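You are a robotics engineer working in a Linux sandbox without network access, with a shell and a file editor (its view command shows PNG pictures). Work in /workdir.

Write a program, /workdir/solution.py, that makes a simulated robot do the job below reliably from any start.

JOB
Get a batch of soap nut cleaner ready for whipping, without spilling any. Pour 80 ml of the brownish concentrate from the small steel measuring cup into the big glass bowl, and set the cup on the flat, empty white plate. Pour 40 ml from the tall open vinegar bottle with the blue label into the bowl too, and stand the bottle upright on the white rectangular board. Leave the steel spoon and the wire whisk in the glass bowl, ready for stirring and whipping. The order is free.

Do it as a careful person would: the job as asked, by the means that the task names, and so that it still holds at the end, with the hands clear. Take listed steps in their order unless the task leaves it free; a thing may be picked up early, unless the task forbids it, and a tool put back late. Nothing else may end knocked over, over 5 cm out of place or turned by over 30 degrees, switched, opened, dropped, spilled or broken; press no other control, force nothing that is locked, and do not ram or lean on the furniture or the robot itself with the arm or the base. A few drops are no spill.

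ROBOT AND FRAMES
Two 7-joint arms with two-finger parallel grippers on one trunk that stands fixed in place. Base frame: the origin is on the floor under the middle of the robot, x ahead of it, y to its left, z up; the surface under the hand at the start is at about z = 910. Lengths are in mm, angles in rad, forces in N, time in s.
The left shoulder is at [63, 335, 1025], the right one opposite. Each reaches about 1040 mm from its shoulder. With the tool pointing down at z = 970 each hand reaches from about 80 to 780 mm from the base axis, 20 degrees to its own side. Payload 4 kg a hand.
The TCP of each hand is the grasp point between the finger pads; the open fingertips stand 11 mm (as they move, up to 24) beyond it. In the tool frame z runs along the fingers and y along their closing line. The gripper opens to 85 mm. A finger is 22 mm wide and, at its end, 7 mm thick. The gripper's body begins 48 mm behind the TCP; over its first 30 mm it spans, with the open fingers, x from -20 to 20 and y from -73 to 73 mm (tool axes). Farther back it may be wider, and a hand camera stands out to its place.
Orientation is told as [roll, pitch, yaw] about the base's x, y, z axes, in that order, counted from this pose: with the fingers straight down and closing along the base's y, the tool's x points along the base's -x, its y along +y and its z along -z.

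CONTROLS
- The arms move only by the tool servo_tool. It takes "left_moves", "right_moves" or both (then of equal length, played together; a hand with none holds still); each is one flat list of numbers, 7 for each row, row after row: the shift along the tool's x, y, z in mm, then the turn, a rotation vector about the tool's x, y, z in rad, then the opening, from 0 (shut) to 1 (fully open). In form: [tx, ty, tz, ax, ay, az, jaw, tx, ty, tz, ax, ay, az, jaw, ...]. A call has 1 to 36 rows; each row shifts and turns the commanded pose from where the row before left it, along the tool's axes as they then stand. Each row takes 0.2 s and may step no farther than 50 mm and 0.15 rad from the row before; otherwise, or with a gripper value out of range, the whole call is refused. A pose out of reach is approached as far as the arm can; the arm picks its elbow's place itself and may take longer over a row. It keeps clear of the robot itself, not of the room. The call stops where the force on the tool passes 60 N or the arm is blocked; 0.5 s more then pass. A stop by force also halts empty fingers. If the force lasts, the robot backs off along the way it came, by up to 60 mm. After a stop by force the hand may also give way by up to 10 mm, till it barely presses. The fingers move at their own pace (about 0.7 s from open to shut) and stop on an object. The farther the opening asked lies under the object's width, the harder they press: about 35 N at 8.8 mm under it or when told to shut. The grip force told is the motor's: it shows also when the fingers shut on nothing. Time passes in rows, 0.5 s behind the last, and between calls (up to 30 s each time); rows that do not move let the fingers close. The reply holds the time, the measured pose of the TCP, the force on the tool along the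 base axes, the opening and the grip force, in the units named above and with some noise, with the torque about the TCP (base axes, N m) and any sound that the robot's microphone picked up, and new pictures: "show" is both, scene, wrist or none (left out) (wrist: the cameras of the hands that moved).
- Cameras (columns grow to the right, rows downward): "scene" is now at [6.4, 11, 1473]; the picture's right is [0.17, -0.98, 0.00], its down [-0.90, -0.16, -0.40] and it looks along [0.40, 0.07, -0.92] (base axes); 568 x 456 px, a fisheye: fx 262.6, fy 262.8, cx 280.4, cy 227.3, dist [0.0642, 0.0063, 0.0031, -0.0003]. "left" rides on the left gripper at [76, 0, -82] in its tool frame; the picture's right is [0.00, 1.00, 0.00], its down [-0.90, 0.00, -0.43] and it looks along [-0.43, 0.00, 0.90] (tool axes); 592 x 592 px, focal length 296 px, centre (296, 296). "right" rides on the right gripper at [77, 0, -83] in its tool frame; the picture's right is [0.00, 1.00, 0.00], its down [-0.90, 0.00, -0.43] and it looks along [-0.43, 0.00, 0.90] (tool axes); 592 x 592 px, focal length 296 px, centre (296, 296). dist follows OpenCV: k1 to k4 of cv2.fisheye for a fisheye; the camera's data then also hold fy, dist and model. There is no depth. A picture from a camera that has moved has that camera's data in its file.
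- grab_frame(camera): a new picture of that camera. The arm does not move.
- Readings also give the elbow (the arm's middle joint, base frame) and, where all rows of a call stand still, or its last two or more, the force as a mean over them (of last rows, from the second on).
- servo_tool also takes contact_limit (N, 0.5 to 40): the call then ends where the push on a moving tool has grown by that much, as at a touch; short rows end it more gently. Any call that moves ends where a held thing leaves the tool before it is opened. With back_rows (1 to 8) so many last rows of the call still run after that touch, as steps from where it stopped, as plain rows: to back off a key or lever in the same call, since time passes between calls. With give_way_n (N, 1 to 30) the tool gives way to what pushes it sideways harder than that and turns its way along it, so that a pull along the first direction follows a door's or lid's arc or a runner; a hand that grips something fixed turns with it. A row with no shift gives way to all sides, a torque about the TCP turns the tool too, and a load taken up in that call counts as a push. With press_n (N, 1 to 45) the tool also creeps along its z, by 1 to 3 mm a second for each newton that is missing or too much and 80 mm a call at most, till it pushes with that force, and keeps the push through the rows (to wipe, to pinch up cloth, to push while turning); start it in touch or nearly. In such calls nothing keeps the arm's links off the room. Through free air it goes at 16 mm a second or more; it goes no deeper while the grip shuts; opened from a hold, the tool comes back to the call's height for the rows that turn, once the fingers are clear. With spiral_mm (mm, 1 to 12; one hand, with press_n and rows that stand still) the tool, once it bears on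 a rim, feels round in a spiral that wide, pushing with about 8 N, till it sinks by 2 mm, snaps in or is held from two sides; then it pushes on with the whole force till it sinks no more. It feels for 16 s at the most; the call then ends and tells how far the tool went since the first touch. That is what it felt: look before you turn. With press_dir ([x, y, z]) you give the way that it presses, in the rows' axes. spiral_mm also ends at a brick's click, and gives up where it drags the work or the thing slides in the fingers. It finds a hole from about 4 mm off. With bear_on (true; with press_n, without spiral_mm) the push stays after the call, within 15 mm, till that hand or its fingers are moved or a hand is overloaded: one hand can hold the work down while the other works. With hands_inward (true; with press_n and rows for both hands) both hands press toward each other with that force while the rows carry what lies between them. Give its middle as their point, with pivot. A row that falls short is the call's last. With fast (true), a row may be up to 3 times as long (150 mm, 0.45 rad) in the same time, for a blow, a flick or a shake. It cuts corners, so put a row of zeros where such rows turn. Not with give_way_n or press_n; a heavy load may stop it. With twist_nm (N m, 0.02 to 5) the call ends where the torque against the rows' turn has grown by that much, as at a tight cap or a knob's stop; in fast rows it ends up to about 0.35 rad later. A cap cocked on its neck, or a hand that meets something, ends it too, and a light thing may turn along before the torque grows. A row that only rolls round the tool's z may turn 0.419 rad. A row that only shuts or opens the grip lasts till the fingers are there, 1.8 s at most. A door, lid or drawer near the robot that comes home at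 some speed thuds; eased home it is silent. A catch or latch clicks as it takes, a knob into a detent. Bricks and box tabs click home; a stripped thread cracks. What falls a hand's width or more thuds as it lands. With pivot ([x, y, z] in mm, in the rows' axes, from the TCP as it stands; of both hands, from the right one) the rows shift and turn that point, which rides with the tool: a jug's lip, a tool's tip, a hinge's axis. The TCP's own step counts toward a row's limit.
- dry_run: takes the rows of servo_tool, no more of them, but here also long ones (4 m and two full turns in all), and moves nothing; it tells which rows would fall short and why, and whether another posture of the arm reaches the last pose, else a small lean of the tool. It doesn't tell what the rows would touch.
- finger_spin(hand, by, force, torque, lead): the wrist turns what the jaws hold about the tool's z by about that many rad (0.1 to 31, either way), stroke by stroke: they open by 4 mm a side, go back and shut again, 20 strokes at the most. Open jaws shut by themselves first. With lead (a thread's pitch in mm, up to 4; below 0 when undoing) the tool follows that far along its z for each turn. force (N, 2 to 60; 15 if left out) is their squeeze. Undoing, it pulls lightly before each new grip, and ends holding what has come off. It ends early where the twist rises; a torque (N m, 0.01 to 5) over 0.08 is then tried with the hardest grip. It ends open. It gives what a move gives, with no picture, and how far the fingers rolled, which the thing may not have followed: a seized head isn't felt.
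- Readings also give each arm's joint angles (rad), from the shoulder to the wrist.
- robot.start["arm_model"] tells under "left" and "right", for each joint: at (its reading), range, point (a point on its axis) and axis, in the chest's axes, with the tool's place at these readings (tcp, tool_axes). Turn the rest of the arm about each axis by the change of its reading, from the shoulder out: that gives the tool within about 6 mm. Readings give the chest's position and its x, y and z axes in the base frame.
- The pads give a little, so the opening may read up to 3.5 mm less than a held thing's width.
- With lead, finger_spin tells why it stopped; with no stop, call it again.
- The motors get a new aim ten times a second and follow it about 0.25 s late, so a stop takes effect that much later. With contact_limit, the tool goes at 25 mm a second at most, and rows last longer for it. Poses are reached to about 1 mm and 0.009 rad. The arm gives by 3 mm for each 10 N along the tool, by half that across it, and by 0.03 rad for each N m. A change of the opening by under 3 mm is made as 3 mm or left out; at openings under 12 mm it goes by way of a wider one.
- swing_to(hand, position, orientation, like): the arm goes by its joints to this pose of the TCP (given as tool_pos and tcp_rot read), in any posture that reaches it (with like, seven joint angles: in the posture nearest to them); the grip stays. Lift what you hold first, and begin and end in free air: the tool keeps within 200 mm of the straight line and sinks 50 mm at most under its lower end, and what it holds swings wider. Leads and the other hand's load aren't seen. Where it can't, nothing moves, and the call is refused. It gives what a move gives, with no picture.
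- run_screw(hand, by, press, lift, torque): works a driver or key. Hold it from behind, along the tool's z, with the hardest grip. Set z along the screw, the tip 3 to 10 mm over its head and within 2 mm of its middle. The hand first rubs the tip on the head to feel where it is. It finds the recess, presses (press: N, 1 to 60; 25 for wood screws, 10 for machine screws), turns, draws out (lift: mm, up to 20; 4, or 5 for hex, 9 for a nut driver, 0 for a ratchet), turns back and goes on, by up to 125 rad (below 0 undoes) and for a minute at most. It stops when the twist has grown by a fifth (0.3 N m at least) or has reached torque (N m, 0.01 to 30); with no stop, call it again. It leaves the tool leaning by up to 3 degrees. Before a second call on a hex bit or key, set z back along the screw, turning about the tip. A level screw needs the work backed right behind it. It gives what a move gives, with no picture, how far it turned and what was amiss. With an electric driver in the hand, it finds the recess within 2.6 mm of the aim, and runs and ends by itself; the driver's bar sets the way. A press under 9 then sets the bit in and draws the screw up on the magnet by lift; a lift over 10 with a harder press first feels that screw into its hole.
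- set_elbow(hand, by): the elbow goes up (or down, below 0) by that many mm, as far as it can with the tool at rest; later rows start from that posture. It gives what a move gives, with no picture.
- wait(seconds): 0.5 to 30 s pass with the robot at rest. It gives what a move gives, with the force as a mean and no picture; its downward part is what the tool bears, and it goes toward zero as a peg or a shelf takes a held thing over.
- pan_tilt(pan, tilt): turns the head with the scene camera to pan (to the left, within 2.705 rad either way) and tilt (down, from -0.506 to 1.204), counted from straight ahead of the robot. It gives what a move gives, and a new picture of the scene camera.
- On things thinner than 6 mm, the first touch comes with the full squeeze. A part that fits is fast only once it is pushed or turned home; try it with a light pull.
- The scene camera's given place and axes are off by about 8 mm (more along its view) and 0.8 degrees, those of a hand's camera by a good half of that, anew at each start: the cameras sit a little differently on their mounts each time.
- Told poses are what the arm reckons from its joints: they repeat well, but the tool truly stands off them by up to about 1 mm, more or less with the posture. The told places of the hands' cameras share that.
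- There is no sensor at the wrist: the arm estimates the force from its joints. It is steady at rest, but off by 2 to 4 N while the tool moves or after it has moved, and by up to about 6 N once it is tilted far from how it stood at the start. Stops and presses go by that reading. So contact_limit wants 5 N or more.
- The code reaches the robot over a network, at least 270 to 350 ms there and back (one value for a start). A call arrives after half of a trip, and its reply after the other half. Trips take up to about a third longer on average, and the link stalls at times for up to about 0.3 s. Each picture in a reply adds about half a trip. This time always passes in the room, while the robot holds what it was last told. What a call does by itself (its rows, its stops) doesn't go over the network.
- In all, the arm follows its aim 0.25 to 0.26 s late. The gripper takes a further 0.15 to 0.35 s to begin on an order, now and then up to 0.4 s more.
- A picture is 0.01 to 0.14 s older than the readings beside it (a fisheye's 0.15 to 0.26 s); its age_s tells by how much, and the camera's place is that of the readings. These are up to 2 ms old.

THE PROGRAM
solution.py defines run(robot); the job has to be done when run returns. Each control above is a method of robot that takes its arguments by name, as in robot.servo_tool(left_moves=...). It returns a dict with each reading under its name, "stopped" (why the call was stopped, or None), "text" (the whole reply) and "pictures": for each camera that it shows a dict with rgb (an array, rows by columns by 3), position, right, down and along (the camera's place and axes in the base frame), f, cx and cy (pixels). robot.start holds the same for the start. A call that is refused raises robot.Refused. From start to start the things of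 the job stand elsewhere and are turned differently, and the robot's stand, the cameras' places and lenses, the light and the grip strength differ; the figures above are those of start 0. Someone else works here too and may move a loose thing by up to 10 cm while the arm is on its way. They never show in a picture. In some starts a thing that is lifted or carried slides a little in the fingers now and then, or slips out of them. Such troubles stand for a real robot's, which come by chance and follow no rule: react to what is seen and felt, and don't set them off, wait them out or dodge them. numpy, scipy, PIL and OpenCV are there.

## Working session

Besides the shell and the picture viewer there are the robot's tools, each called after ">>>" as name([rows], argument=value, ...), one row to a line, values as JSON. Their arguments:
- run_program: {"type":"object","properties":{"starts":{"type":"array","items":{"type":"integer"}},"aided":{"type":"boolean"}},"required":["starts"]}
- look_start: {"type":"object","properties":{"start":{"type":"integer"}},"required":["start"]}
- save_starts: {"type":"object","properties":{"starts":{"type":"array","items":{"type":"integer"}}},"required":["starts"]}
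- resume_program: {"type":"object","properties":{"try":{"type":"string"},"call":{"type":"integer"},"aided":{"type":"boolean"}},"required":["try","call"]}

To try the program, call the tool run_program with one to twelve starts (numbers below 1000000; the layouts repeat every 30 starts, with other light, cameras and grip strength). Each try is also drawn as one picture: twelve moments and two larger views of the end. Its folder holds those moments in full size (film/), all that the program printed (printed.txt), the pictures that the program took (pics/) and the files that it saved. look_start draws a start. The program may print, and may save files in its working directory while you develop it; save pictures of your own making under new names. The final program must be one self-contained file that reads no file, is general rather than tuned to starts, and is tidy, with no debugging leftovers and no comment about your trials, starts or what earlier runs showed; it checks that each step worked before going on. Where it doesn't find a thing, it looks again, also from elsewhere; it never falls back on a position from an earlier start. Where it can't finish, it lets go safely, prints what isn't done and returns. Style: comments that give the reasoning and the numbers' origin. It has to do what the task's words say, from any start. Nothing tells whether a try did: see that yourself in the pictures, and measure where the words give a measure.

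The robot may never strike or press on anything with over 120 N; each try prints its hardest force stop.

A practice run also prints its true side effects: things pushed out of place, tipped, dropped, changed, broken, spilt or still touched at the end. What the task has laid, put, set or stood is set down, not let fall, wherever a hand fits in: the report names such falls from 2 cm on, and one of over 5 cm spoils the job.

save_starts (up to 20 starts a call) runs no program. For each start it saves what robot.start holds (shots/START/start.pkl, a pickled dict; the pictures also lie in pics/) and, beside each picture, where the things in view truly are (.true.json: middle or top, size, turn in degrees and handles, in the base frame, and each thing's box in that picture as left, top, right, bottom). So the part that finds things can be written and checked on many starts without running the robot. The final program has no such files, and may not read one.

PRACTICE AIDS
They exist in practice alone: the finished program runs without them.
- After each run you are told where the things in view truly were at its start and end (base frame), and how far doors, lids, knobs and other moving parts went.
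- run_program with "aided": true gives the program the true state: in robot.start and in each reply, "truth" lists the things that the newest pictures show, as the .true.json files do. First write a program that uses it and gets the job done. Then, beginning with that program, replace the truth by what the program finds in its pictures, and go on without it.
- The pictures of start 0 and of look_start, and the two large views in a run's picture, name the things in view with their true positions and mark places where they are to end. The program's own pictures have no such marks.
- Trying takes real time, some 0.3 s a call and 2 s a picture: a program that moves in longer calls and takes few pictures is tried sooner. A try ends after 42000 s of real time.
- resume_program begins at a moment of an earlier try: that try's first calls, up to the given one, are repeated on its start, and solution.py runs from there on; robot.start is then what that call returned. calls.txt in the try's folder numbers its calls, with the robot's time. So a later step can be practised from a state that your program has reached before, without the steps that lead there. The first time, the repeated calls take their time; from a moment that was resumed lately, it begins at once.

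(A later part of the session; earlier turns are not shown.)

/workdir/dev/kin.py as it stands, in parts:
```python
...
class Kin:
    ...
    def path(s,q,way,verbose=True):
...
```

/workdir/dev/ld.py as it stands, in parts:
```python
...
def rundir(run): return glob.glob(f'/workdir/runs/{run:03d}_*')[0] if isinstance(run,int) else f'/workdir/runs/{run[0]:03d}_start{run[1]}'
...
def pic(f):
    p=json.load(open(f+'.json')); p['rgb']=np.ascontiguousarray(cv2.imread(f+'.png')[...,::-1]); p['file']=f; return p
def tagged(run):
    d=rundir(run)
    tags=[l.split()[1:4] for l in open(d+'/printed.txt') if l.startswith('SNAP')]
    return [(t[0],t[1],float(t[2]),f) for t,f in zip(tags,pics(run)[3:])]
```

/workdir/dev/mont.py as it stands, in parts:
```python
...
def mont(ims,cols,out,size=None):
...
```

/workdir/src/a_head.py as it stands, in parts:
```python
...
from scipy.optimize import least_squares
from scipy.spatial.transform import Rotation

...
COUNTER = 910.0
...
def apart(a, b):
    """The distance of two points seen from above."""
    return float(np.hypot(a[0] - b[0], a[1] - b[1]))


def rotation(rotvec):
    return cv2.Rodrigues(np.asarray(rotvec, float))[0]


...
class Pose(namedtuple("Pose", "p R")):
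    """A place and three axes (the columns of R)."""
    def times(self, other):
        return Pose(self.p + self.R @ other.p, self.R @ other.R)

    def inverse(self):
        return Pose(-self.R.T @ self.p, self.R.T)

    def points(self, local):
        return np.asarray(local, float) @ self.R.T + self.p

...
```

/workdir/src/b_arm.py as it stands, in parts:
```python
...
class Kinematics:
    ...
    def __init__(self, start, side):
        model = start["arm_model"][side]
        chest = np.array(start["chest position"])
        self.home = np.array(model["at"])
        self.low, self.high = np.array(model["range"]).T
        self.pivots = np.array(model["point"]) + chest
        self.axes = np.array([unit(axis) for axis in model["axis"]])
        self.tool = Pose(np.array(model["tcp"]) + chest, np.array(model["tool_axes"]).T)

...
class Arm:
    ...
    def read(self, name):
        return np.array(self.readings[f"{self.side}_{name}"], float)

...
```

```bash
cd /workdir; cat dev/e3.py; echo ------; cat dev/tab.py; echo -----; cat dev/mont.py; echo ----; cat dev/p1.py; echo; cat shots/0/pics/000_scene.true.json | head -c 3500; ls shots/0 shots/0/pics; ls runs/007_start1 runs/007_start1/pics | head -90
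```

```text
CUPG=tool_pose([-72,0,50],0,45)
BG=tool_pose([0,0,100],0,22)
def cup_pour(bowl,h,side,th):
    t=h+side; R=tipped(t,th)@upright([0,0,0],h).R
    lip=at_height(bowl,np.interp(th,[0,60],[1095,1050]))-heading(t)*25
    return Pose(lip-R@(heading(side)*39+UP*52),R).times(CUPG)
def bot_pour(bowl,t,side,th):
    R=tipped(t,th)@upright([0,0,0],t-side).R
    lip=at_height(bowl,np.interp(th,[0,30,45,60,80,90],[1275,1255,1185,1138,1086,1068]))-heading(t)*35
    return Pose(lip-R@(UP*233),R).times(BG)
def run(robot):
    np.set_printoptions(suppress=True,precision=2,linewidth=200)
    rd=dict(robot.start); Lf=Arm(robot,'left',rd); R=Arm(robot,'right',rd)
    T={t['name']:t for t in robot.start['truth']}
    bowl=np.array(T['glass bowl']['centre']); b=at_height(T['vinegar bottle']['centre'],910); c=at_height(T['measuring cup']['centre'],910)+[0,43.5,0]; pl=at_height(T['side plate']['centre'],912)
    scale=at_height(bowl,922)+[-45,-718,0]
    def snap(cam,tag,names=()):
        rep=robot.grab_frame(camera=cam); print('SNAP',cam,tag,rd['t'],[(t['name'],t['centre'],t['yaw'],t['tilt']) for t in rep['truth'] if t['name'] in names])
    def st(tag): print(tag,rd['t'],R.pose.p,np.array(R.pose.gap_to(R.aim))*[1,57.3],R.joints,R.read('contact_force'),R.gap,R.read('gripper_force'))
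    def weigh(P,gap):
        R.move(P.shifted(UP*20),step=25); print(R.try_move(P,step=3,contact_limit=7)); st('down'); P=R.pose
        R.set_gap(gap); snap('scene','scale'); snap('right','scale',['measuring cup','vinegar bottle'])
        if gap>80: R.move(P.shifted(-P.R[:,2]*90)); snap('right','scale'); R.move(P,step=20)
        else: R.move(P.shifted([-30,-40,50]).shifted([30,40,0]),P.shifted([-30,-40,50])); snap('right','scale'); R.move(P.shifted(UP*50),P,step=20)
        R.set_gap(0); st('regrip')
    W=camera_pose(at_height(bowl,1195)-130*heading(-70),-70,47)
    H=W.at_height(1238).shifted(-100*heading(-20)); Lf.swing(H,Lf.model.posture(H,30)); snap('left','cal')
    Lf.move(camera_pose(at_height(bowl,1300)+[-30,10,0],-20,62)); snap('left','cal')
    Lf.move(W); snap('left','watch')
    G=upright(c,90).times(CUPG); H=G.at_height(1238); R.swing(H,R.model.posture(H,35)); st('swung')
    R.set_gap(45); R.move(G.shifted(UP*50)); snap('right','cup')
    print(robot.dry_run(right_moves=[float(v) for r in R.rows(R.aim,[G],40,.1) for v in r]))
    print(robot.dry_run(right_moves=[float(v) for r in R.rows(R.aim,[G.shifted([900,0,0])],45,.1) for v in r]))
    R.move(G,step=15); R.set_gap(0); st('grip'); snap('right','held',['measuring cup'])
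    R.move(G.at_height(1060),step=12); st('lift'); snap('right','held',['measuring cup'])
    S=upright(scale,0).times(CUPG)
    R.move(S.at_height(1060),step=20,turn=.08); weigh(S,45)
    R.move(S.at_height(1100),step=15); R.move(cup_pour(bowl,50,60,0),step=20,turn=.08); snap('left','c0',['measuring cup'])
    for th in (20,28,34,40,46,52,58,64,70,80):
        R.move(cup_pour(bowl,50,60,th),turn=.03); st(f'cup {th}')
        snap('left',f'c{th}')
        if th in (46,58): snap('left',f'c{th}'); snap('right',f'c{th}')
        R.wait(4); snap('left',f'c{th}w',['measuring cup'])
    R.move(*[cup_pour(bowl,50,60,th) for th in(60,30,0)])
    R.move(S.at_height(1100),step=25); weigh(S,45)
    P=upright(pl,60).times(CUPG)
    R.move(S.at_height(1060),P.at_height(1060),P.shifted(UP*20),step=25); print(R.try_move(P,step=3,contact_limit=7)); st('plate'); R.set_gap(45); snap('right','plate',['measuring cup']); R.move(P.at_height(1238))
    G=upright(b,80).times(BG); A=G.shifted(-85*heading(80)); H=A.at_height(1238)
    R.set_gap(85); R.swing(H,R.model.posture(H,35)); R.move(A.at_height(1085)); snap('right','bottle'); R.move(A); snap('right','bottle'); R.move(G,step=15); R.set_gap(0); st('grip'); snap('right','held',['vinegar bottle'])
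    R.move(G.at_height(1140),step=20); st('lift'); snap('right','held',['vinegar bottle'])
    S=upright(scale,-20).times(BG); V=upright(at_height(bowl,1040)+[0,-330,0],25).times(BG)
    R.move(V,S.at_height(1140),step=30); weigh(S,85)
    R.move(S.at_height(1140),V,*[bot_pour(bowl,105,48,th) for th in (0,15,30,45,60,70)],step=30,turn=.08); snap('left','b70',['vinegar bottle']); snap('scene','b70')
    for th in (80,85,87,88,89,90,91,92,93,95):
        R.move(bot_pour(bowl,105,48,th),turn=.03); st(f'bot {th}')
        snap('left',f'b{th}')
        if th in (90,91,92): snap('left',f'b{th}'); R.wait(2); snap('left',f'b{th}')
        R.wait(6); snap('left',f'b{th}w',['vinegar bottle'])
    snap('right','pour')
    R.move(*[bot_pour(bowl,105,48,th) for th in (80,60,45,30,15,0)],V,S.at_height(1140),step=30); snap('left','end'); weigh(S,85)
    P=upright(at_height(bowl,914)+[-106,-140,0],70).times(BG)
    R.move(S.at_height(1140),V,P.at_height(1140),P.shifted(UP*20),step=25); print(R.try_move(P,step=3,contact_limit=7)); st('board'); R.set_gap(85); R.move(R.pose.shifted(-85*heading(70)+UP*30)); snap('right','end',['vinegar bottle'])
    Lf.move(camera_pose(at_height(bowl,1300)+[-30,10,0],-20,62)); snap('left','cal')
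------
import json,glob,pickle,os
def truth(s):
    T={}
    for c in ['scene','left','right']:
        for t in json.load(open(f'/workdir/shots/{s}/pics/000_{c}.true.json'))['things']: T[t['name']]=t
    return T
if __name__=='__main__':
  S=sorted(int(x) for x in os.listdir('shots'))
  names=set()
  for s in S: names|=set(truth(s))
  print(names)
  for n in sorted(names):
    print(n)
    for s in S:
        t=truth(s).get(n)
        if t and n not in('whipping disc',): print('  ',s,t['centre'],t.get('size'),t.get('yaw'),t.get('tilt'),t.get('foot_top_z'),t.get('handles',''))
-----
import cv2,numpy as np,sys
def mont(ims,cols,out,size=None):
    ims=[cv2.imread(i) if isinstance(i,str) else i for i in ims]
    if size: ims=[cv2.resize(i,size,interpolation=cv2.INTER_AREA if size[0]<i.shape[1] else cv2.INTER_CUBIC) for i in ims]
    h=max(i.shape[0] for i in ims); w=max(i.shape[1] for i in ims)
    rows=(len(ims)+cols-1)//cols
    M=np.zeros((rows*h,cols*w,3),np.uint8)
    for k,i in enumerate(ims):
        if i.ndim==2: i=cv2.cvtColor(i,cv2.COLOR_GRAY2BGR)
        M[k//cols*h:k//cols*h+i.shape[0],k%cols*w:k%cols*w+i.shape[1]]=i
    cv2.imwrite(out,M)
if __name__=='__main__':
    mont(sys.argv[3:],int(sys.argv[2]),sys.argv[1])
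----
import sys,pickle,time; sys.path.insert(0,'/workdir/dev')
exec(open('/workdir/src/a_head.py').read()+open('/workdir/src/b_arm.py').read())
from tab import truth
np.set_printoptions(suppress=True,linewidth=200,precision=2)
START=pickle.load(open('/workdir/shots/0/start.pkl','rb'))
KL,KR=Kinematics(START,'left'),Kinematics(START,'right')
def show(K,q,way,obs,gap=85):
    pose=K.forward(q)[0]
    for g in way:
        m=9;c=999
        for pose in steps_along(pose,[g],50,.2):
            q=K.solve(pose,q)
            if q is None: print('fail',g.p); return
            m=min(m,K.margin(q)); c=min(c,clearance(K.balls(q,gap),obs))
        print(g.p.round(),'m %.2f c %.0f'%(m,c),q,K.forward(q)[1][[3,5]].round().tolist())
    return q
CUPG=tool_pose([-72,0,50],0,45)
def cup_pour(bowl,h,side,th):
    t=h+side; R=tipped(t,th)@upright([0,0,0],h).R
    lip=at_height(bowl,np.interp(th,[0,60],[1095,1050]))-heading(t)*10-heading(90)*15
    return Pose(lip-R@(heading(side)*39+UP*52),R)
def bot_pour(bowl,t,side,th):
    R=tipped(t,th)@upright([0,0,0],t-side).R
    lip=at_height(bowl,np.interp(th,[0,30,45,60,80,90],[1275,1255,1175,1128,1083,1068]))-heading(t)*35
    return Pose(lip-R@(UP*233),R)
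if __name__=='__main__':
  for s in (0,2,20):
    T=truth(s); bowl=np.array(T['glass bowl']['centre']); b=at_height(T['vinegar bottle']['centre'],910); c=at_height(T['measuring cup']['centre'],910)+[0,43.5,0]; pl=at_height(T['side plate']['centre'],915)
    obs=[[*bowl[:2],124,1023]]; ob=[[*b[:2],33,1065],[*b[:2],16,1143]]
    for az in(-90,-70,-50):
        W=camera_pose(at_height(bowl,1195)-130*heading(az),az,47)
        print('watch',az,[round(KL.rate(KL.posture(W.at_height(1238).shifted(-100*heading(-20)),sw),[([W],obs+ob,85)]),2) for sw in(-20,0,20,40)])
    for h,side in itertools.product((30,45,60,80),(-90,-60,60,90)):
        G=upright(c,90).times(CUPG); P=upright(pl,90).times(CUPG)
        way=[G,G.at_height(1100)]+[cup_pour(bowl,h,side,th).times(CUPG) for th in(0,30,60,85,60,30,0)]+[P.at_height(1100),P]
        print('cup',h,side,[round(KR.rate(KR.posture(G.at_height(1238),sw),[(way,obs+ob,30)]),2) for sw in(-20,0,20,40)])
    for t,side in itertools.product((0,20,40),(-70,-50,-30)):
        BG=tool_pose([0,0,100],0,22); G=upright(b,90).times(BG); P=upright(at_height(bowl,918)+[-108,-138,0],75).times(BG)
        way=[G.shifted(-80*heading(90)),G,G.at_height(1140)]+[bot_pour(bowl,t,side,th).times(BG) for th in(0,30,60,80,100,80,60,30,0)]+[P.at_height(1140),P]
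        print('bot',t,side,[round(KR.rate(KR.posture(way[0].at_height(1238),sw),[(way,obs,70)]),2) for sw in(-20,0,20,40)])

{"time_s": 0.0, "things": [{"name": "measuring cup", "centre": [350.0, -142.0, 936.0], "size": [165.0, 78.0, 52.0], "yaw": -90.0, "tilt": 0, "foot_top_z": [910.0, 962.0], "handles": [[350.0, -191.0, 960.0]], "box": [335, 174, 404, 212]}, {"name": "glass bowl", "centre": [635.0, 100.0, 970.0], "size": [248.0, 248.0, 105.0], "yaw": -90.0, "tilt": 0, "foot_top_z": [918.0, 1023.0], "box": [242, 60, 336, 126]}, {"name": "side plate", "centre": [317.0, -391.0, 920.0], "size": [200.0, 197.0, 20.0], "yaw": -108.0, "tilt": 0, "foot_top_z": [910.0, 930.0], "box": [423, 192, 487, 266]}, {"name": "vinegar bottle", "centre": [393.0, 34.0, 1026.0], "size": [66.0, 66.0, 233.0], "yaw": -117.0, "tilt": 0, "foot_top_z": [910.0, 1143.0], "box": [285, 101, 318, 188]}, {"name": "white board", "centre": [635.0, 100.0, 914.0], "size": [360.0, 300.0, 8.0], "yaw": -88.0, "tilt": 0, "foot_top_z": [910.0, 918.0], "box": [218, 80, 349, 155]}, {"name": "spoon", "centre": [381.0, 269.0, 919.0], "size": [189.0, 39.0, 18.0], "yaw": -83.0, "tilt": 0, "foot_top_z": [910.0, 928.0], "handles": [[378.0, 295.0, 918.0]], "box": [177, 161, 245, 174]}, {"name": "whisk", "centre": [280.0, 280.0, 937.0], "size": [289.0, 56.0, 53.0], "yaw": -90.0, "tilt": 0, "foot_top_z": [910.0, 963.0], "handles": [[278.0, 360.0, 924.0]], "box": [143, 188, 248, 213]}, {"name": "whipping disc", "centre": [497.0, -143.0, 942.0], "moves": "turns", "axis": [1.0, 0.0, -0.02], "pivot": [486.0, -143.0, 942.0], "now": -0.0, "shut_open": [0.0, 360.0], "box": [361, 144, 377, 155]}, {"name": "blender foot", "centre": [574.0, -143.0, 941.0], "size": [65.0, 65.0, 178.0], "yaw": -90.0, "tilt": 91, "foot_top_z": [905.0, 977.0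], "box": [354, 103, 382, 161]}, {"name": "lid", "centre": [420.0, 450.0, 919.0], "size": [32.0, 32.0, 18.0], "yaw": -90.0, "tilt": 0, "foot_top_z": [910.0, 928.0], "box": [151, 145, 163, 157]}]}shots/0:
pics
start.pkl

shots/0/pics:
000_left.json
000_left.png
000_left.true.json
000_right.json
000_right.png
000_right.true.json
000_scene.json
000_scene.png
000_scene.true.json
runs/007_start1:
calls.txt
film
film.png
pics
printed.txt
solution.py

runs/007_start1/pics:
000_left.json
000_left.png
000_right.json
000_right.png
000_scene.json
000_scene.png
003_left.json
003_left.png
005_left.json
005_left.png
009_right.json
009_right.png
012_right.json
012_right.png
016_right.json
016_right.png
021_right.json
021_right.png
025_scene.json
025_scene.png
029_left.json
029_left.png
032_left.json
032_left.png
037_left.json
037_left.png
040_left.json
040_left.png
046_left.json
046_left.png
051_left.json
051_left.png
055_left.json
055_left.png
059_left.json
059_left.png
062_left.json
062_left.png
067_left.json
067_left.png
```

View /workdir/start0/pics/000_scene.png

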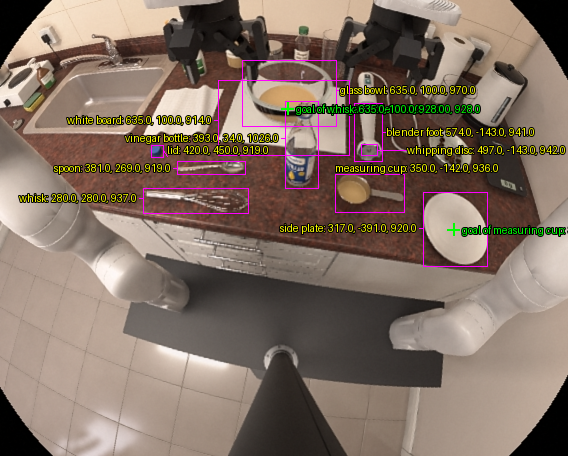

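```bash
cd /workdir; python -c "
import sys; sys.path.insert(0,'dev')
from ld import *
ims=[]
for s in (1,3,8):
    ims+=[t[3]+'.png' for t in tagged((7,s)) if t[1]=='survey']
mont(ims,4,'v/a.png',(480,480))
ims=[]
for s in (1,3,8):
    d={t[1]:t[3]+'.png' for t in tagged((7,s))}
    ims+=[d[k] for k in ('cup','bottle','spoon','whisk')]
mont(ims,4,'v/b.png',(480,480))
"
```

```text
(no output)
```

View /workdir/v/a.png

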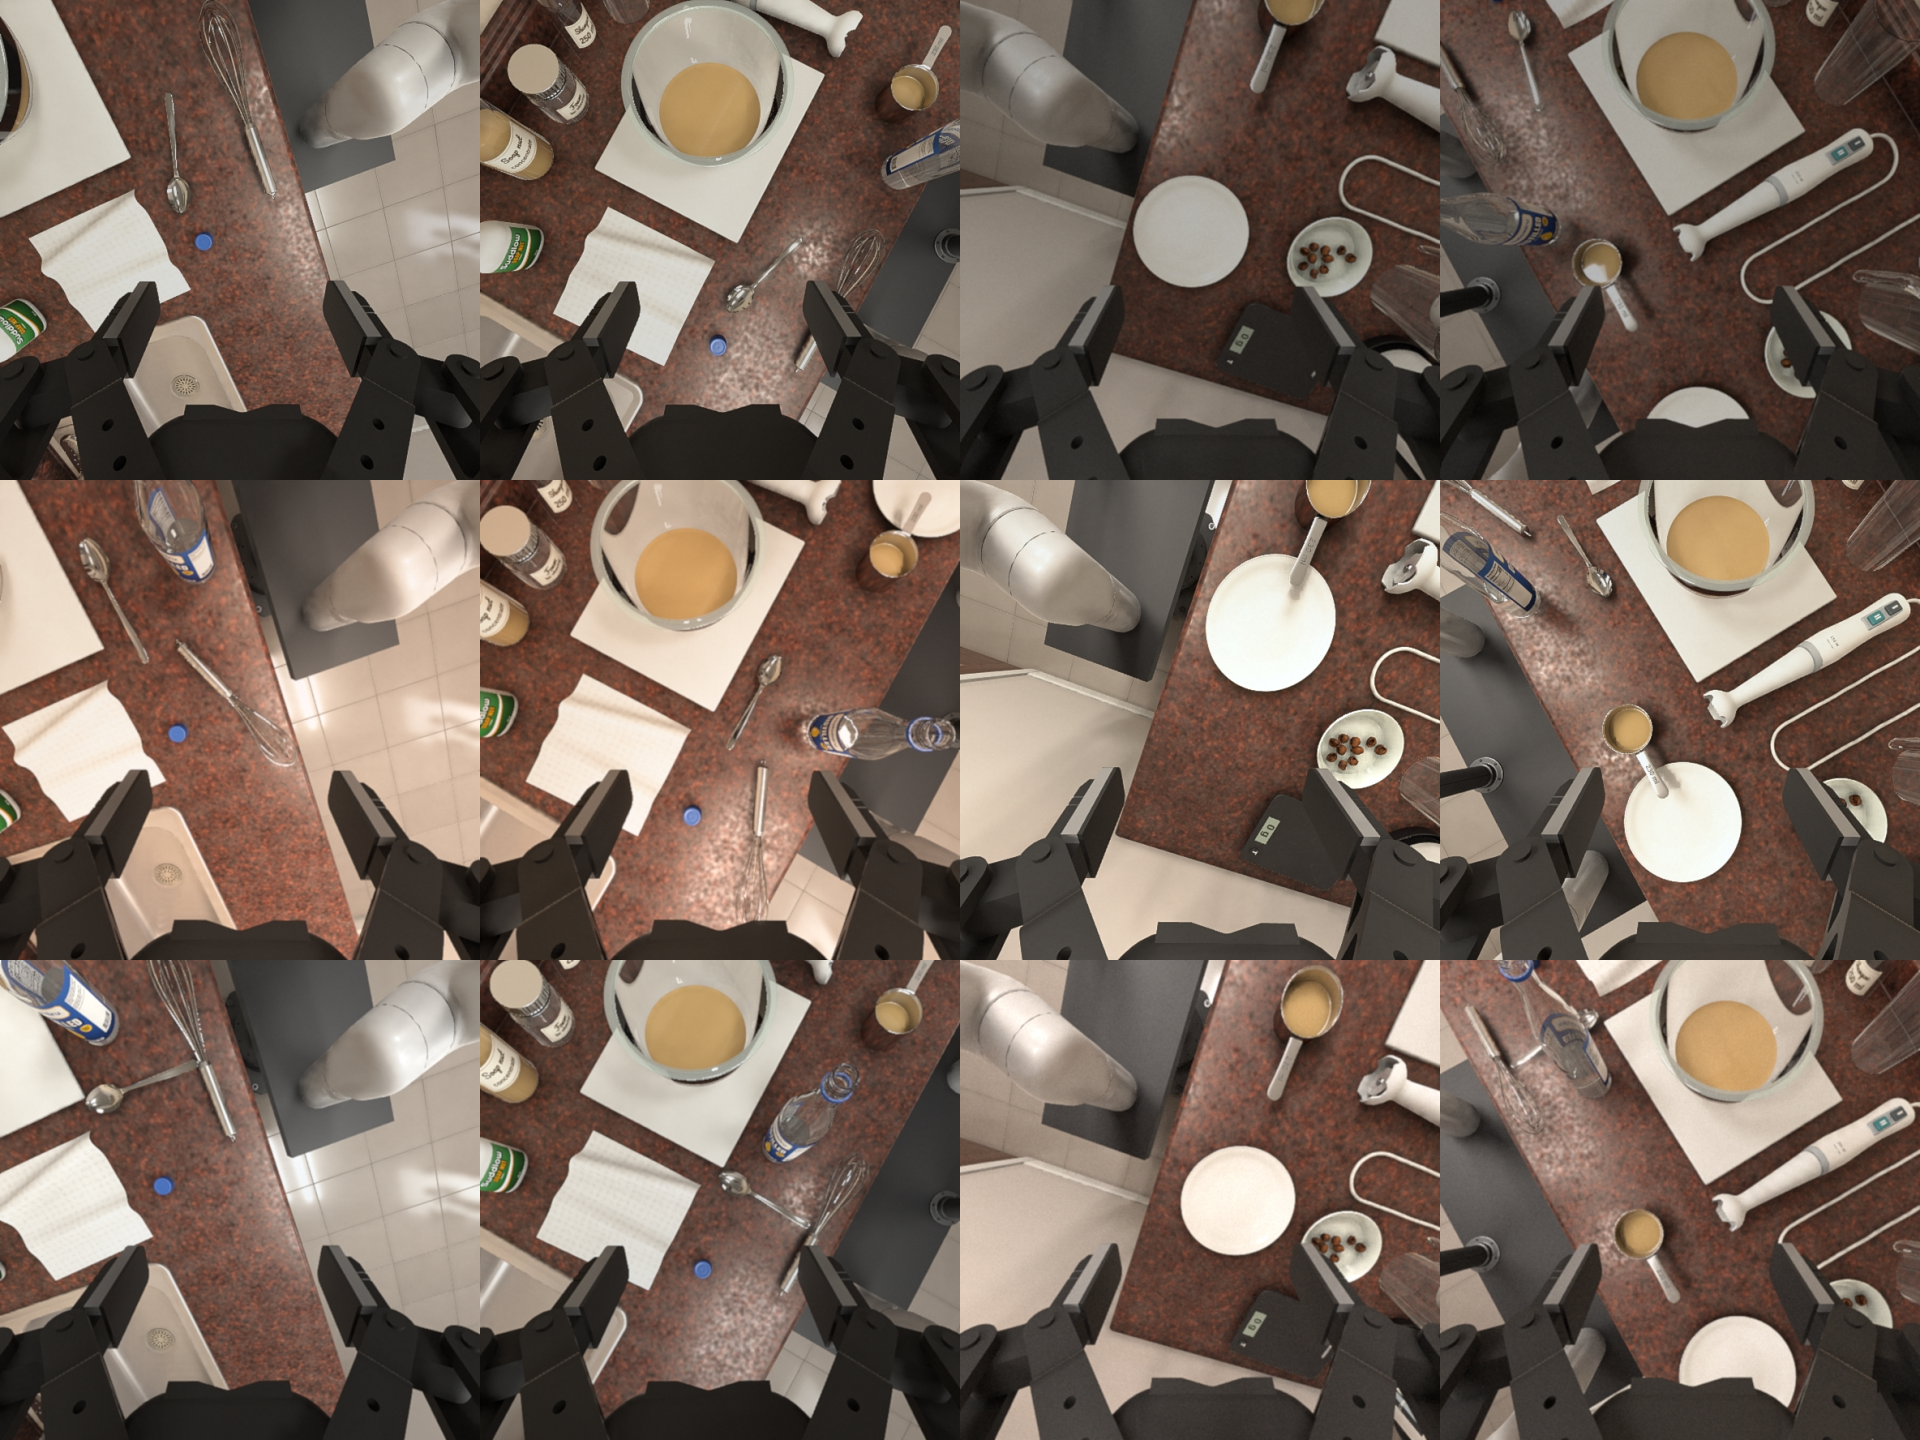

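View /workdir/v/b.png

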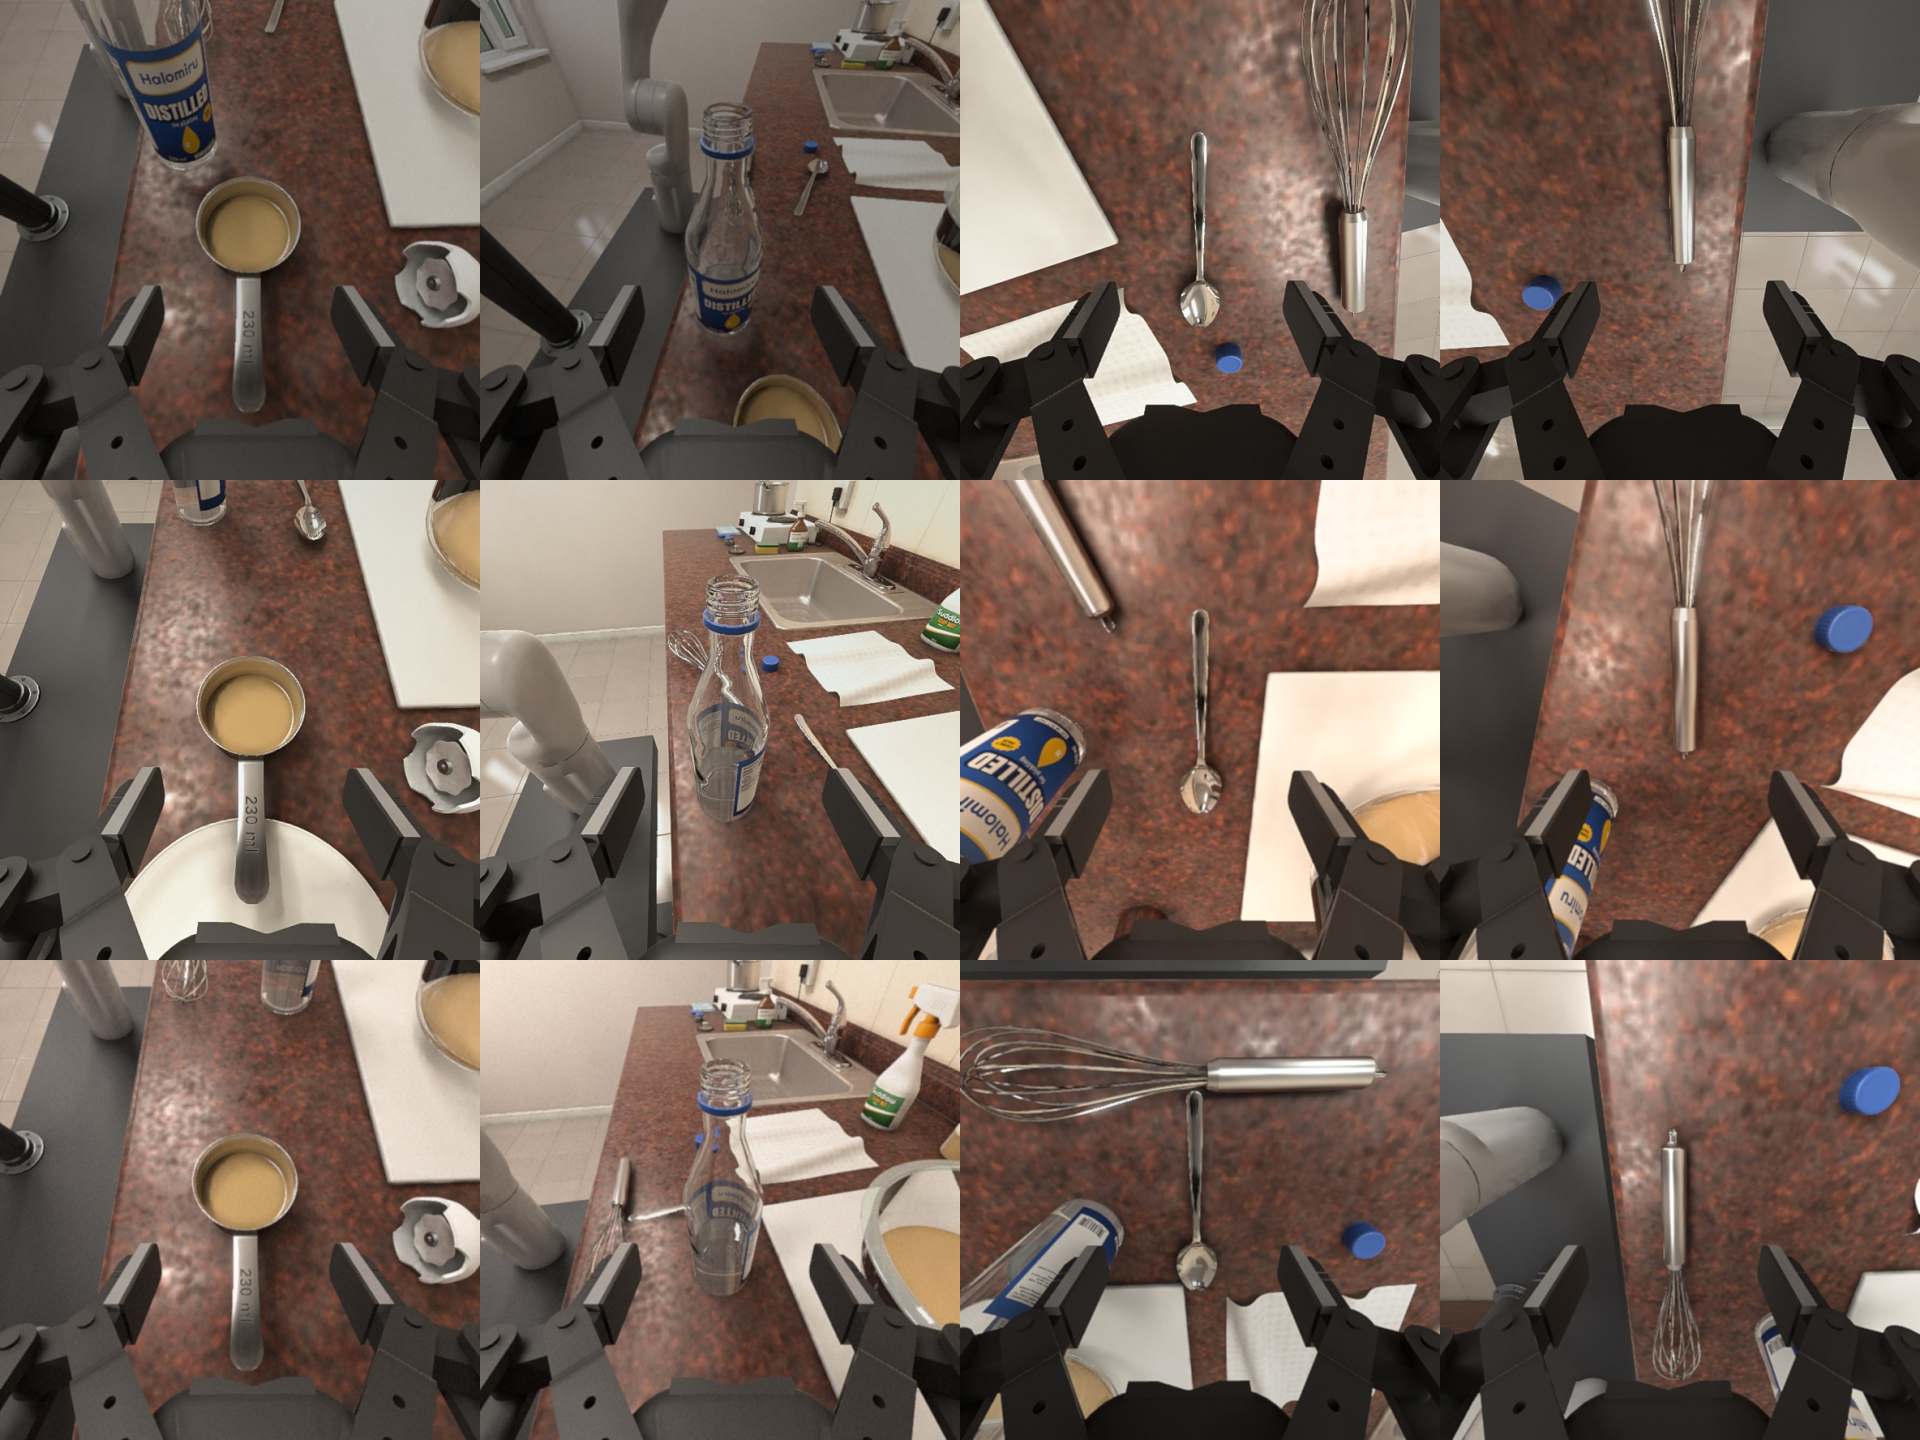

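```bash
cd /workdir; cat > src/c_camera.py <<'EOF'
# ---------------------------------------------------------------- the cameras

def sampled(image, pixels):
    """The image's values at these (column, row) places; 0 outside it."""
    places = pixels.astype(np.float32).reshape(-1, pixels.shape[-2], 2)
    values = cv2.remap(image, places, None, cv2.INTER_LINEAR)
    return values.reshape(pixels.shape[:-1] + image.shape[2:])


def edge_field(image, blur):
    """Each pixel's edge as a vector at twice the gradient's angle, at most 1 long.

    Steel may be lighter or darker than its ground, so an edge's sign and
    strength must not count.  A slope of 2 % a pixel gives half the length.
    """
    smooth = cv2.GaussianBlur(image, (0, 0), blur)
    across, down = (cv2.Sobel(smooth, -1, *order, scale=1 / 8) for order in ((1, 0), (0, 1)))
    xx, yy, xy = ((a * b).mean(axis=2) for a, b in ((across, across), (down, down), (across, down)))
    return np.dstack([xx - yy, 2 * xy]) / (xx + yy + 0.02 ** 2)[..., None]


class View:
    """One picture of a hand's camera, with the colours that tell things apart."""

    def __init__(self, picture, mount):
        self.mount = mount  # shared with the camera, so later calibration counts here too
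        self.told = Pose(np.array(picture["position"], float),
                         np.column_stack([picture[axis] for axis in ("right", "down", "along")]))
        self.focal = picture["f"]
        self.centre = np.array([picture["cx"], picture["cy"]]) - 0.5  # told from the pixel's corner
        self.rgb = np.asarray(picture["rgb"], np.uint8)
        # Logarithms make exposure and colour cast mere offsets.  The brightest
        # twentieth of a picture is white: board, plate, paper or a highlight.
        logs = np.log(self.rgb.astype(np.float32) + 10)
        self.logs = logs - np.median(logs[logs[..., 2] >= np.percentile(logs[..., 2], 95)], axis=0)
        red, green, blue = cv2.split(cv2.GaussianBlur(self.logs, (0, 0), 0.8))
        self.granite = np.clip((red - green - 0.06) / 0.12, 0, 1)
        self.tan = np.float32((green - blue > 0.17) & (green - blue > red - green))
        self.blue = np.clip((blue - red - 0.15) / 0.4, 0, 1)
        self.white = np.clip((blue + 0.65) / 0.3, 0, 1)
        self.edges = edge_field(self.logs, 0.8)

    @property
    def pose(self):
        return self.told.times(Pose(self.mount[:3], rotation(self.mount[3:])))

    def pixels(self, points):
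        local = self.pose.inverse().points(points)
        return local[..., :2] / np.maximum(local[..., 2:], 1) * self.focal + self.centre

    def on_plane(self, pixels, z):
        """Where the rays through these pixels meet the level plane at z."""
        pose, slopes = self.pose, (np.asarray(pixels, float) - self.centre) / self.focal
        rays = slopes @ pose.R[:, :2].T + pose.R[:, 2]
        return pose.p + rays * (z - pose.p[2]) / np.minimum(rays[..., 2:], -0.01)

    def shows(self, points):
        """Which points lie in the picture and are not behind the gripper.

        Open fingers cover the rows under 345, but for a gap of 210 columns
        that reaches down to the palm at row 495.
        """
        column, row = np.moveaxis(self.pixels(points), -1, 0)
        aside = np.abs(column - self.centre[0])
        return (row > 2) & (aside < self.centre[0] - 2) & (row < np.where(aside < 105, 495, 345))


class Camera:
    """A hand's camera that works out how it sits on its mount.

    Its told place is off by up to 12 mm.  The speckles of the granite counter,
    matched between pictures, coincide only under the right correction.
    """

    def __init__(self, robot, side):
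        self.robot, self.side = robot, side
        self.mount = np.zeros(6)
        self.frames, self.pairs = [], []

    def look(self):
        return View(self.robot.grab_frame(camera=self.side)["pictures"][self.side], self.mount)

    def learn_from(self, view):
        counter = cv2.erode(np.uint8(cv2.blur(view.granite - view.tan, (7, 7)) > 0.5), np.ones((11, 11)))
        spots, marks = cv2.SIFT_create(1500, contrastThreshold=0.012).detectAndCompute(
            view.rgb[..., 0], counter)
        if len(spots) < 30:
            return
        pixels = np.array([spot.pt for spot in spots]) - 0.25  # SIFT's doubling shifts them
        for other, other_pixels, other_marks in self.frames:
            near = cdist(view.on_plane(pixels, COUNTER), other.on_plane(other_pixels, COUNTER)) < 35
            found = cv2.BFMatcher().knnMatch(marks, other_marks, 2, np.uint8(near))
            sure = [two[0] for two in found if len(two) == 2 and two[0].distance < 0.65 * two[1].distance]
            if len(sure) > 15:
                self.pairs.append((view, pixels[[match.queryIdx for match in sure]],
                                   other, other_pixels[[match.trainIdx for match in sure]]))
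        self.frames = self.frames[:5] + [(view, pixels, marks)]
        spread = np.array([5, 5, 5, 0.008, 0.008, 0.008])  # the mount's usual error, mm and rad

        def misfit(mount):
            self.mount[:] = mount
            gaps = [(a.on_plane(in_a, COUNTER) - b.on_plane(in_b, COUNTER))[:, :2].ravel()
                    for a, in_a, b, in_b in self.pairs]
            return np.concatenate([0.3 * mount / spread, *gaps])

        self.mount[:] = least_squares(misfit, self.mount.copy(), loss="soft_l1", f_scale=0.4,
                                      x_scale=spread).x


EOF
sed -i 's/^from scipy.spatial.transform import Rotation/from scipy.spatial.distance import cdist\nfrom scipy.spatial.transform import Rotation/' src/a_head.py
cat > dev/env.py <<'EOF'
import sys,pickle,time,glob,re; sys.path.insert(0,'/workdir/dev')
from ld import *
from tab import truth
for _f in sorted(glob.glob('/workdir/src/*.py')): exec(compile(open(_f).read(),_f,'exec'))
def load7(s,cache=True):
    """views of run 7 by tag, fully calibrated"""
    cams={k:Camera(None,k) for k in('left','right')}; D={}
    fs=[(k,'start',0,f'{rundir((7,s))}/pics/000_{k}') for k in cams]+[t for t in tagged((7,s)) if t[0]!='scene']
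    cf=f'/workdir/v/mount7_{s}.pkl'; have=cache and os.path.exists(cf)
    for k,tag,t,f in fs:
        v=View(pic(f),cams[k].mount); v.file=f; v.side=k; D.setdefault(tag,[]).append(v)
        if not have and tag in('start','survey','cup','bottle','spoon','whisk'):
            t0=time.time(); cams[k].learn_from(v); print(s,k,tag,cams[k].mount[:3],np.degrees(cams[k].mount[3:]),[len(p[1]) for p in cams[k].pairs],'%.1fs'%(time.time()-t0))
    if have:
        for k,m in pickle.load(open(cf,'rb')).items(): cams[k].mount[:]=m
    else: pickle.dump({k:c.mount for k,c in cams.items()},open(cf,'wb'))
    return D
EOF
python -c "
exec(open('dev/env.py').read())
for s in (1,3,4,8,11,16): load7(s,False)
" | grep -v start
```

```text
1 left survey [ 0.5  -2.75 -0.11] [-0.04  0.04  0.12] [179] 0.1s
1 left survey [-0.37  0.51 -4.75] [-0.05 -0.14  0.38] [179, 101, 64] 0.1s
1 right survey [ -5.04 -13.69   8.89] [-0.2   0.04 -0.5 ] [65] 0.1s
1 right survey [-4.41 -0.08 -2.42] [ 0.06  0.12 -0.26] [65, 91, 86] 0.1s
1 right cup [-4.8  -1.3  -2.43] [-0.08  0.15 -0.23] [65, 91, 86, 58, 27] 0.1s
1 right bottle [-4.72 -1.36 -2.33] [-0.08  0.14 -0.24] [65, 91, 86, 58, 27, 40, 64] 0.1s
1 left spoon [-0.33  0.47 -4.86] [-0.06 -0.14  0.38] [179, 101, 64, 97, 97, 25] 0.1s
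1 left whisk [-0.35  0.38 -4.93] [-0.07 -0.14  0.38] [179, 101, 64, 97, 97, 25, 70, 80, 82] 0.1s
3 left survey [ 12.51 -70.94 100.75] [ 0.43  0.37 -0.74] [161] 0.1s
3 left survey [ 12.51 -70.94 100.75] [ 0.43  0.37 -0.74] [161] 0.1s
3 right survey [-12.33 -48.19  43.38] [-0.33 -1.01 -0.48] [52] 0.1s
3 right survey [-12.33 -48.19  43.38] [-0.33 -1.01 -0.48] [52] 0.1s
3 right cup [-6.33  0.92  3.85] [-0.08 -0.34 -0.19] [52, 47] 0.1s
3 right bottle [-5.24 -0.14  4.54] [-0.07 -0.33 -0.37] [52, 47, 65] 0.1s
3 left spoon [ 12.51 -70.94 100.75] [ 0.43  0.37 -0.74] [161] 0.1s
3 left whisk [ 12.51 -70.94 100.75] [ 0.43  0.37 -0.74] [161] 0.1s
4 left survey [  3.96 -11.51  16.67] [ 0.08  0.27 -0.41] [115] 0.1s
4 left survey [1.   0.85 1.03] [ 0.1  -0.22  0.26] [115, 67, 59] 0.1s
4 right survey [-1.57 -0.22  1.89] [-0.54 -0.11 -0.05] [24] 0.1s
4 right survey [-2.95 -3.22  4.64] [-0.64 -0.25  0.29] [24, 30, 21] 0.1s
4 right cup [-2.88 -4.06  4.67] [-0.73 -0.27  0.28] [24, 30, 21, 27] 0.1s
4 right bottle [-2.88 -4.06  4.67] [-0.73 -0.27  0.28] [24, 30, 21, 27] 0.1s
4 left spoon [1.71 0.39 0.94] [ 0.05 -0.28  0.25] [115, 67, 59, 47, 56, 36] 0.1s
4 left whisk [1.45 0.43 0.95] [ 0.06 -0.25  0.27] [115, 67, 59, 47, 56, 36, 37, 27, 24] 0.1s
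8 left survey [ 2.09 -7.27  6.79] [0.1  0.41 0.31] [167] 0.1s
8 left survey [ 2.31 -0.4  -0.67] [ 0.15  0.44 -0.03] [167, 89, 55] 0.1s
8 right survey [ -8.86 -30.29  34.13] [-0.57 -0.22  0.53] [77] 0.1s
8 right survey [ -8.86 -30.29  34.13] [-0.57 -0.22  0.53] [77] 0.1s
8 right cup [-3.84 -0.51 -1.01] [-0.47  0.23 -0.01] [77, 18] 0.1s
8 right bottle [-3.91 -0.52 -1.04] [-0.47  0.22  0.02] [77, 18, 18] 0.1s
8 left spoon [ 2.21 -0.47 -0.72] [ 0.13  0.45 -0.03] [167, 89, 55, 112, 107] 0.1s
8 left whisk [ 2.45 -0.41 -0.85] [ 0.13  0.44 -0.05] [167, 89, 55, 112, 107, 54, 78, 82] 0.1s
11 left survey [ 12.99 -66.25  89.75] [ 0.2   0.46 -0.8 ] [117] 0.1s
11 left survey [ 12.99 -66.25  89.75] [ 0.2   0.46 -0.8 ] [117] 0.1s
11 right survey [-3.23 -1.99 -2.92] [ 0.1  -0.74  1.33] [97] 0.1s
11 right survey [ 1.14 -0.   -8.28] [-0.04  0.07 -0.26] [97, 99, 53] 0.1s
11 right cup [ 0.62  1.05 -7.81] [ 0.08  0.13 -0.26] [97, 99, 53, 60, 21, 58] 0.1s
11 right bottle [ 0.56  1.1  -7.88] [ 0.08  0.14 -0.24] [97, 99, 53, 60, 21, 58, 19] 0.1s
11 left spoon [ 12.99 -66.25  89.75] [ 0.2   0.46 -0.8 ] [117] 0.1s
11 left whisk [ 12.99 -66.25  89.75] [ 0.2   0.46 -0.8 ] [117] 0.1s
16 left survey [ 2.02 -2.9   0.22] [ 0.13 -0.42 -0.32] [165] 0.1s
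16 left survey [ 1.68 -2.24 -1.19] [ 0.11 -0.51 -0.14] [165, 73, 56] 0.1s
16 right survey [ -6.77 -18.72  18.66] [-0.25 -0.68  0.59] [71] 0.1s
16 right survey [ 0.51 -1.57  2.42] [-0.25  0.06 -0.49] [71, 66, 93] 0.1s
16 right cup [ 0.13 -2.35  2.25] [-0.33  0.1  -0.47] [71, 66, 93, 87, 39] 0.1s
16 right bottle [ 0.1  -2.04  2.11] [-0.29  0.09 -0.46] [71, 66, 93, 87, 39, 44, 52] 0.1s
16 left spoon [ 1.72 -2.45 -1.25] [ 0.08 -0.52 -0.14] [165, 73, 56, 31, 41, 27] 0.1s
16 left whisk [ 1.62 -2.51 -1.16] [ 0.08 -0.51 -0.13] [165, 73, 56, 31, 41, 27, 34, 22] 0.1s
```

```bash
cd /workdir; python - <<'EOF'
s=open('src/c_camera.py').read()
s=s.replace('''            gaps = [(a.on_plane(in_a, COUNTER) - b.on_plane(in_b, COUNTER))[:, :2].ravel()
                    for a, in_a, b, in_b in self.pairs]
            return np.concatenate([0.3 * mount / spread, *gaps])

        self.mount[:] = least_squares(misfit, self.mount.copy(), loss="soft_l1", f_scale=0.4,
                                      x_scale=spread).x
''','''            gaps = [(b.pixels(a.on_plane(in_a, COUNTER)) - in_b).ravel() / 0.4
                    for a, in_a, b, in_b in self.pairs]
            # True matches agree within 0.4 px; the arc tangent mutes false ones.
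            return np.concatenate([mount / spread, *map(np.arcsinh, gaps)])

        self.mount[:] = least_squares(misfit, self.mount.copy(), x_scale=spread).x
''').replace("the arc tangent mutes false ones","arcsinh mutes the false ones")
open('src/c_camera.py','w').write(s)
EOF
python -c "
exec(open('dev/env.py').read())
for s in (1,3,4,8,11,16): load7(s,False)
" | grep -v start | cut -c1-110
```

```text
1 left survey [ 0.19 -0.08 -3.64] [-0.04 -0.03  0.16] [179] 0.1s
1 left survey [-0.39  0.48 -4.8 ] [-0.06 -0.14  0.38] [179, 103, 63] 0.1s
1 right survey [-4.89 -1.4  -2.71] [-0.11  0.1  -0.16] [65] 0.1s
1 right survey [-4.54 -1.15 -2.65] [-0.07  0.13 -0.24] [65, 94, 86] 0.1s
1 right cup [-4.87 -1.65 -2.61] [-0.12  0.15 -0.22] [65, 94, 86, 58, 27] 0.1s
1 right bottle [-4.72 -1.64 -2.48] [-0.12  0.14 -0.23] [65, 94, 86, 58, 27, 40, 64] 0.1s
1 left spoon [-0.33  0.46 -4.9 ] [-0.06 -0.14  0.38] [179, 103, 63, 97, 97, 25] 0.1s
1 left whisk [-0.33  0.38 -4.97] [-0.07 -0.14  0.38] [179, 103, 63, 97, 97, 25, 70, 80, 82] 0.1s
3 left survey [-0.51  1.07  1.33] [ 0.42 -0.17 -0.13] [161] 0.1s
3 left survey [-0.09 -0.73  4.3 ] [ 0.44 -0.08 -0.26] [161, 118, 73] 0.1s
3 right survey [-5.47 -0.65  4.25] [-0.16 -0.25 -0.44] [52] 0.1s
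3 right survey [-6.23 -0.61  5.12] [-0.08 -0.35 -0.24] [52, 100, 109] 0.1s
3 right cup [-5.15 -0.11  4.98] [-0.03 -0.45 -0.25] [52, 100, 109, 95, 16, 45] 0.1s
3 right bottle [-4.96  0.1   4.78] [-0.   -0.44 -0.3 ] [52, 100, 109, 95, 16, 45, 64] 0.1s
3 left spoon [-0.18 -1.58  4.16] [ 0.34 -0.07 -0.25] [161, 118, 73, 60, 66, 50] 0.1s
3 left whisk [-0.21 -1.72  3.98] [ 0.32 -0.07 -0.25] [161, 118, 73, 60, 66, 50, 60, 80, 29, 143] 0.1s
4 left survey [ 2.07 -0.16  2.68] [ 0.1  -0.07 -0.09] [115] 0.1s
4 left survey [0.98 0.77 1.02] [ 0.09 -0.22  0.26] [115, 68, 60] 0.1s
4 right survey [-1.39  1.21  0.7 ] [-0.5  -0.08 -0.07] [24] 0.1s
4 right survey [-2.82 -3.76  4.52] [-0.71 -0.28  0.29] [24, 30, 21] 0.1s
4 right cup [-2.77 -4.33  4.54] [-0.78 -0.3   0.3 ] [24, 30, 21, 27] 0.1s
4 right bottle [-2.77 -4.33  4.54] [-0.78 -0.3   0.3 ] [24, 30, 21, 27] 0.1s
4 left spoon [1.66 0.34 0.89] [ 0.04 -0.27  0.24] [115, 68, 60, 47, 56, 36] 0.1s
4 left whisk [1.36 0.38 0.93] [ 0.05 -0.24  0.27] [115, 68, 60, 47, 56, 36, 37, 27, 24] 0.1s
8 left survey [ 1.51 -1.62 -0.18] [0.09 0.32 0.31] [167] 0.1s
8 left survey [ 2.33 -0.37 -0.65] [ 0.16  0.44 -0.02] [167, 91, 54] 0.1s
8 right survey [-3.59 -0.79 -0.84] [-0.48  0.23 -0.06] [77] 0.1s
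8 right survey [-3.63 -0.15 -1.1 ] [-0.44  0.22 -0.02] [77, 57, 59] 0.1s
8 right cup [-3.56 -0.21 -1.13] [-0.44  0.21 -0.03] [77, 57, 59, 59, 39, 18] 0.1s
8 right bottle [-3.66 -0.3  -1.12] [-0.45  0.22 -0.02] [77, 57, 59, 59, 39, 18, 18] 0.1s
8 left spoon [ 2.15 -0.51 -0.72] [ 0.13  0.46 -0.01] [167, 91, 54, 112, 107] 0.1s
8 left whisk [ 2.5  -0.48 -0.93] [ 0.12  0.44 -0.05] [167, 91, 54, 112, 107, 54, 78, 82] 0.1s
11 left survey [0.33 3.05 2.11] [ 0.2  -0.21 -0.06] [117] 0.1s
11 left survey [ 1.82 -0.36  6.88] [ 0.22 -0.09 -0.37] [117, 107, 59] 0.1s
11 right survey [ 0.02 -0.2  -6.06] [ 0.1  -0.38  0.42] [97] 0.1s
11 right survey [ 1.26 -0.26 -8.32] [-0.06  0.05 -0.25] [97, 103, 53] 0.1s
11 right cup [ 0.75  0.98 -7.88] [ 0.08  0.12 -0.25] [97, 103, 53, 60, 21, 58] 0.1s
11 right bottle [ 0.71  1.02 -7.91] [ 0.08  0.12 -0.23] [97, 103, 53, 60, 21, 58, 19] 0.1s
11 left spoon [ 1.59 -0.34  6.93] [ 0.22 -0.07 -0.37] [117, 107, 59, 37, 46, 31] 0.1s
11 left whisk [ 1.72 -0.34  6.86] [ 0.21 -0.07 -0.38] [117, 107, 59, 37, 46, 31, 24, 30] 0.1s
16 left survey [ 1.8  -2.35 -0.96] [ 0.11 -0.47 -0.23] [165] 0.1s
16 left survey [ 1.7  -2.3  -1.24] [ 0.1  -0.51 -0.14] [165, 73, 55] 0.1s
16 right survey [-1.31 -0.93  2.53] [-0.24 -0.06 -0.11] [71] 0.1s
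16 right survey [ 0.48 -1.57  2.41] [-0.25  0.07 -0.49] [71, 84, 92] 0.1s
16 right cup [ 0.16 -2.3   2.24] [-0.33  0.09 -0.48] [71, 84, 92, 87, 39] 0.1s
16 right bottle [ 0.11 -2.16  2.15] [-0.31  0.09 -0.47] [71, 84, 92, 87, 39, 44, 52] 0.1s
16 left spoon [ 1.7  -2.52 -1.3 ] [ 0.07 -0.51 -0.14] [165, 73, 55, 31, 41, 27] 0.1s
16 left whisk [ 1.58 -2.58 -1.18] [ 0.07 -0.51 -0.13] [165, 73, 55, 31, 41, 27, 34, 22] 0.1s
```

```bash
cd /workdir; python -c "
exec(open('dev/env.py').read())
ims=[]
for s,tag,i in ((4,'survey',3),(1,'survey',3),(3,'survey',1),(16,'survey',0),(11,'survey',1),(4,'bottle',0)):
    v=load7(s)[tag][i]
    m=np.dstack([np.maximum(v.blue,v.white*.4),np.maximum(v.tan,v.white*.4),v.granite*.8])
    ims+=[v.rgb[...,::-1],(m*255).astype(np.uint8)]
mont(ims,4,'v/a.png',(480,480))
"
```

```text
(no output)
```

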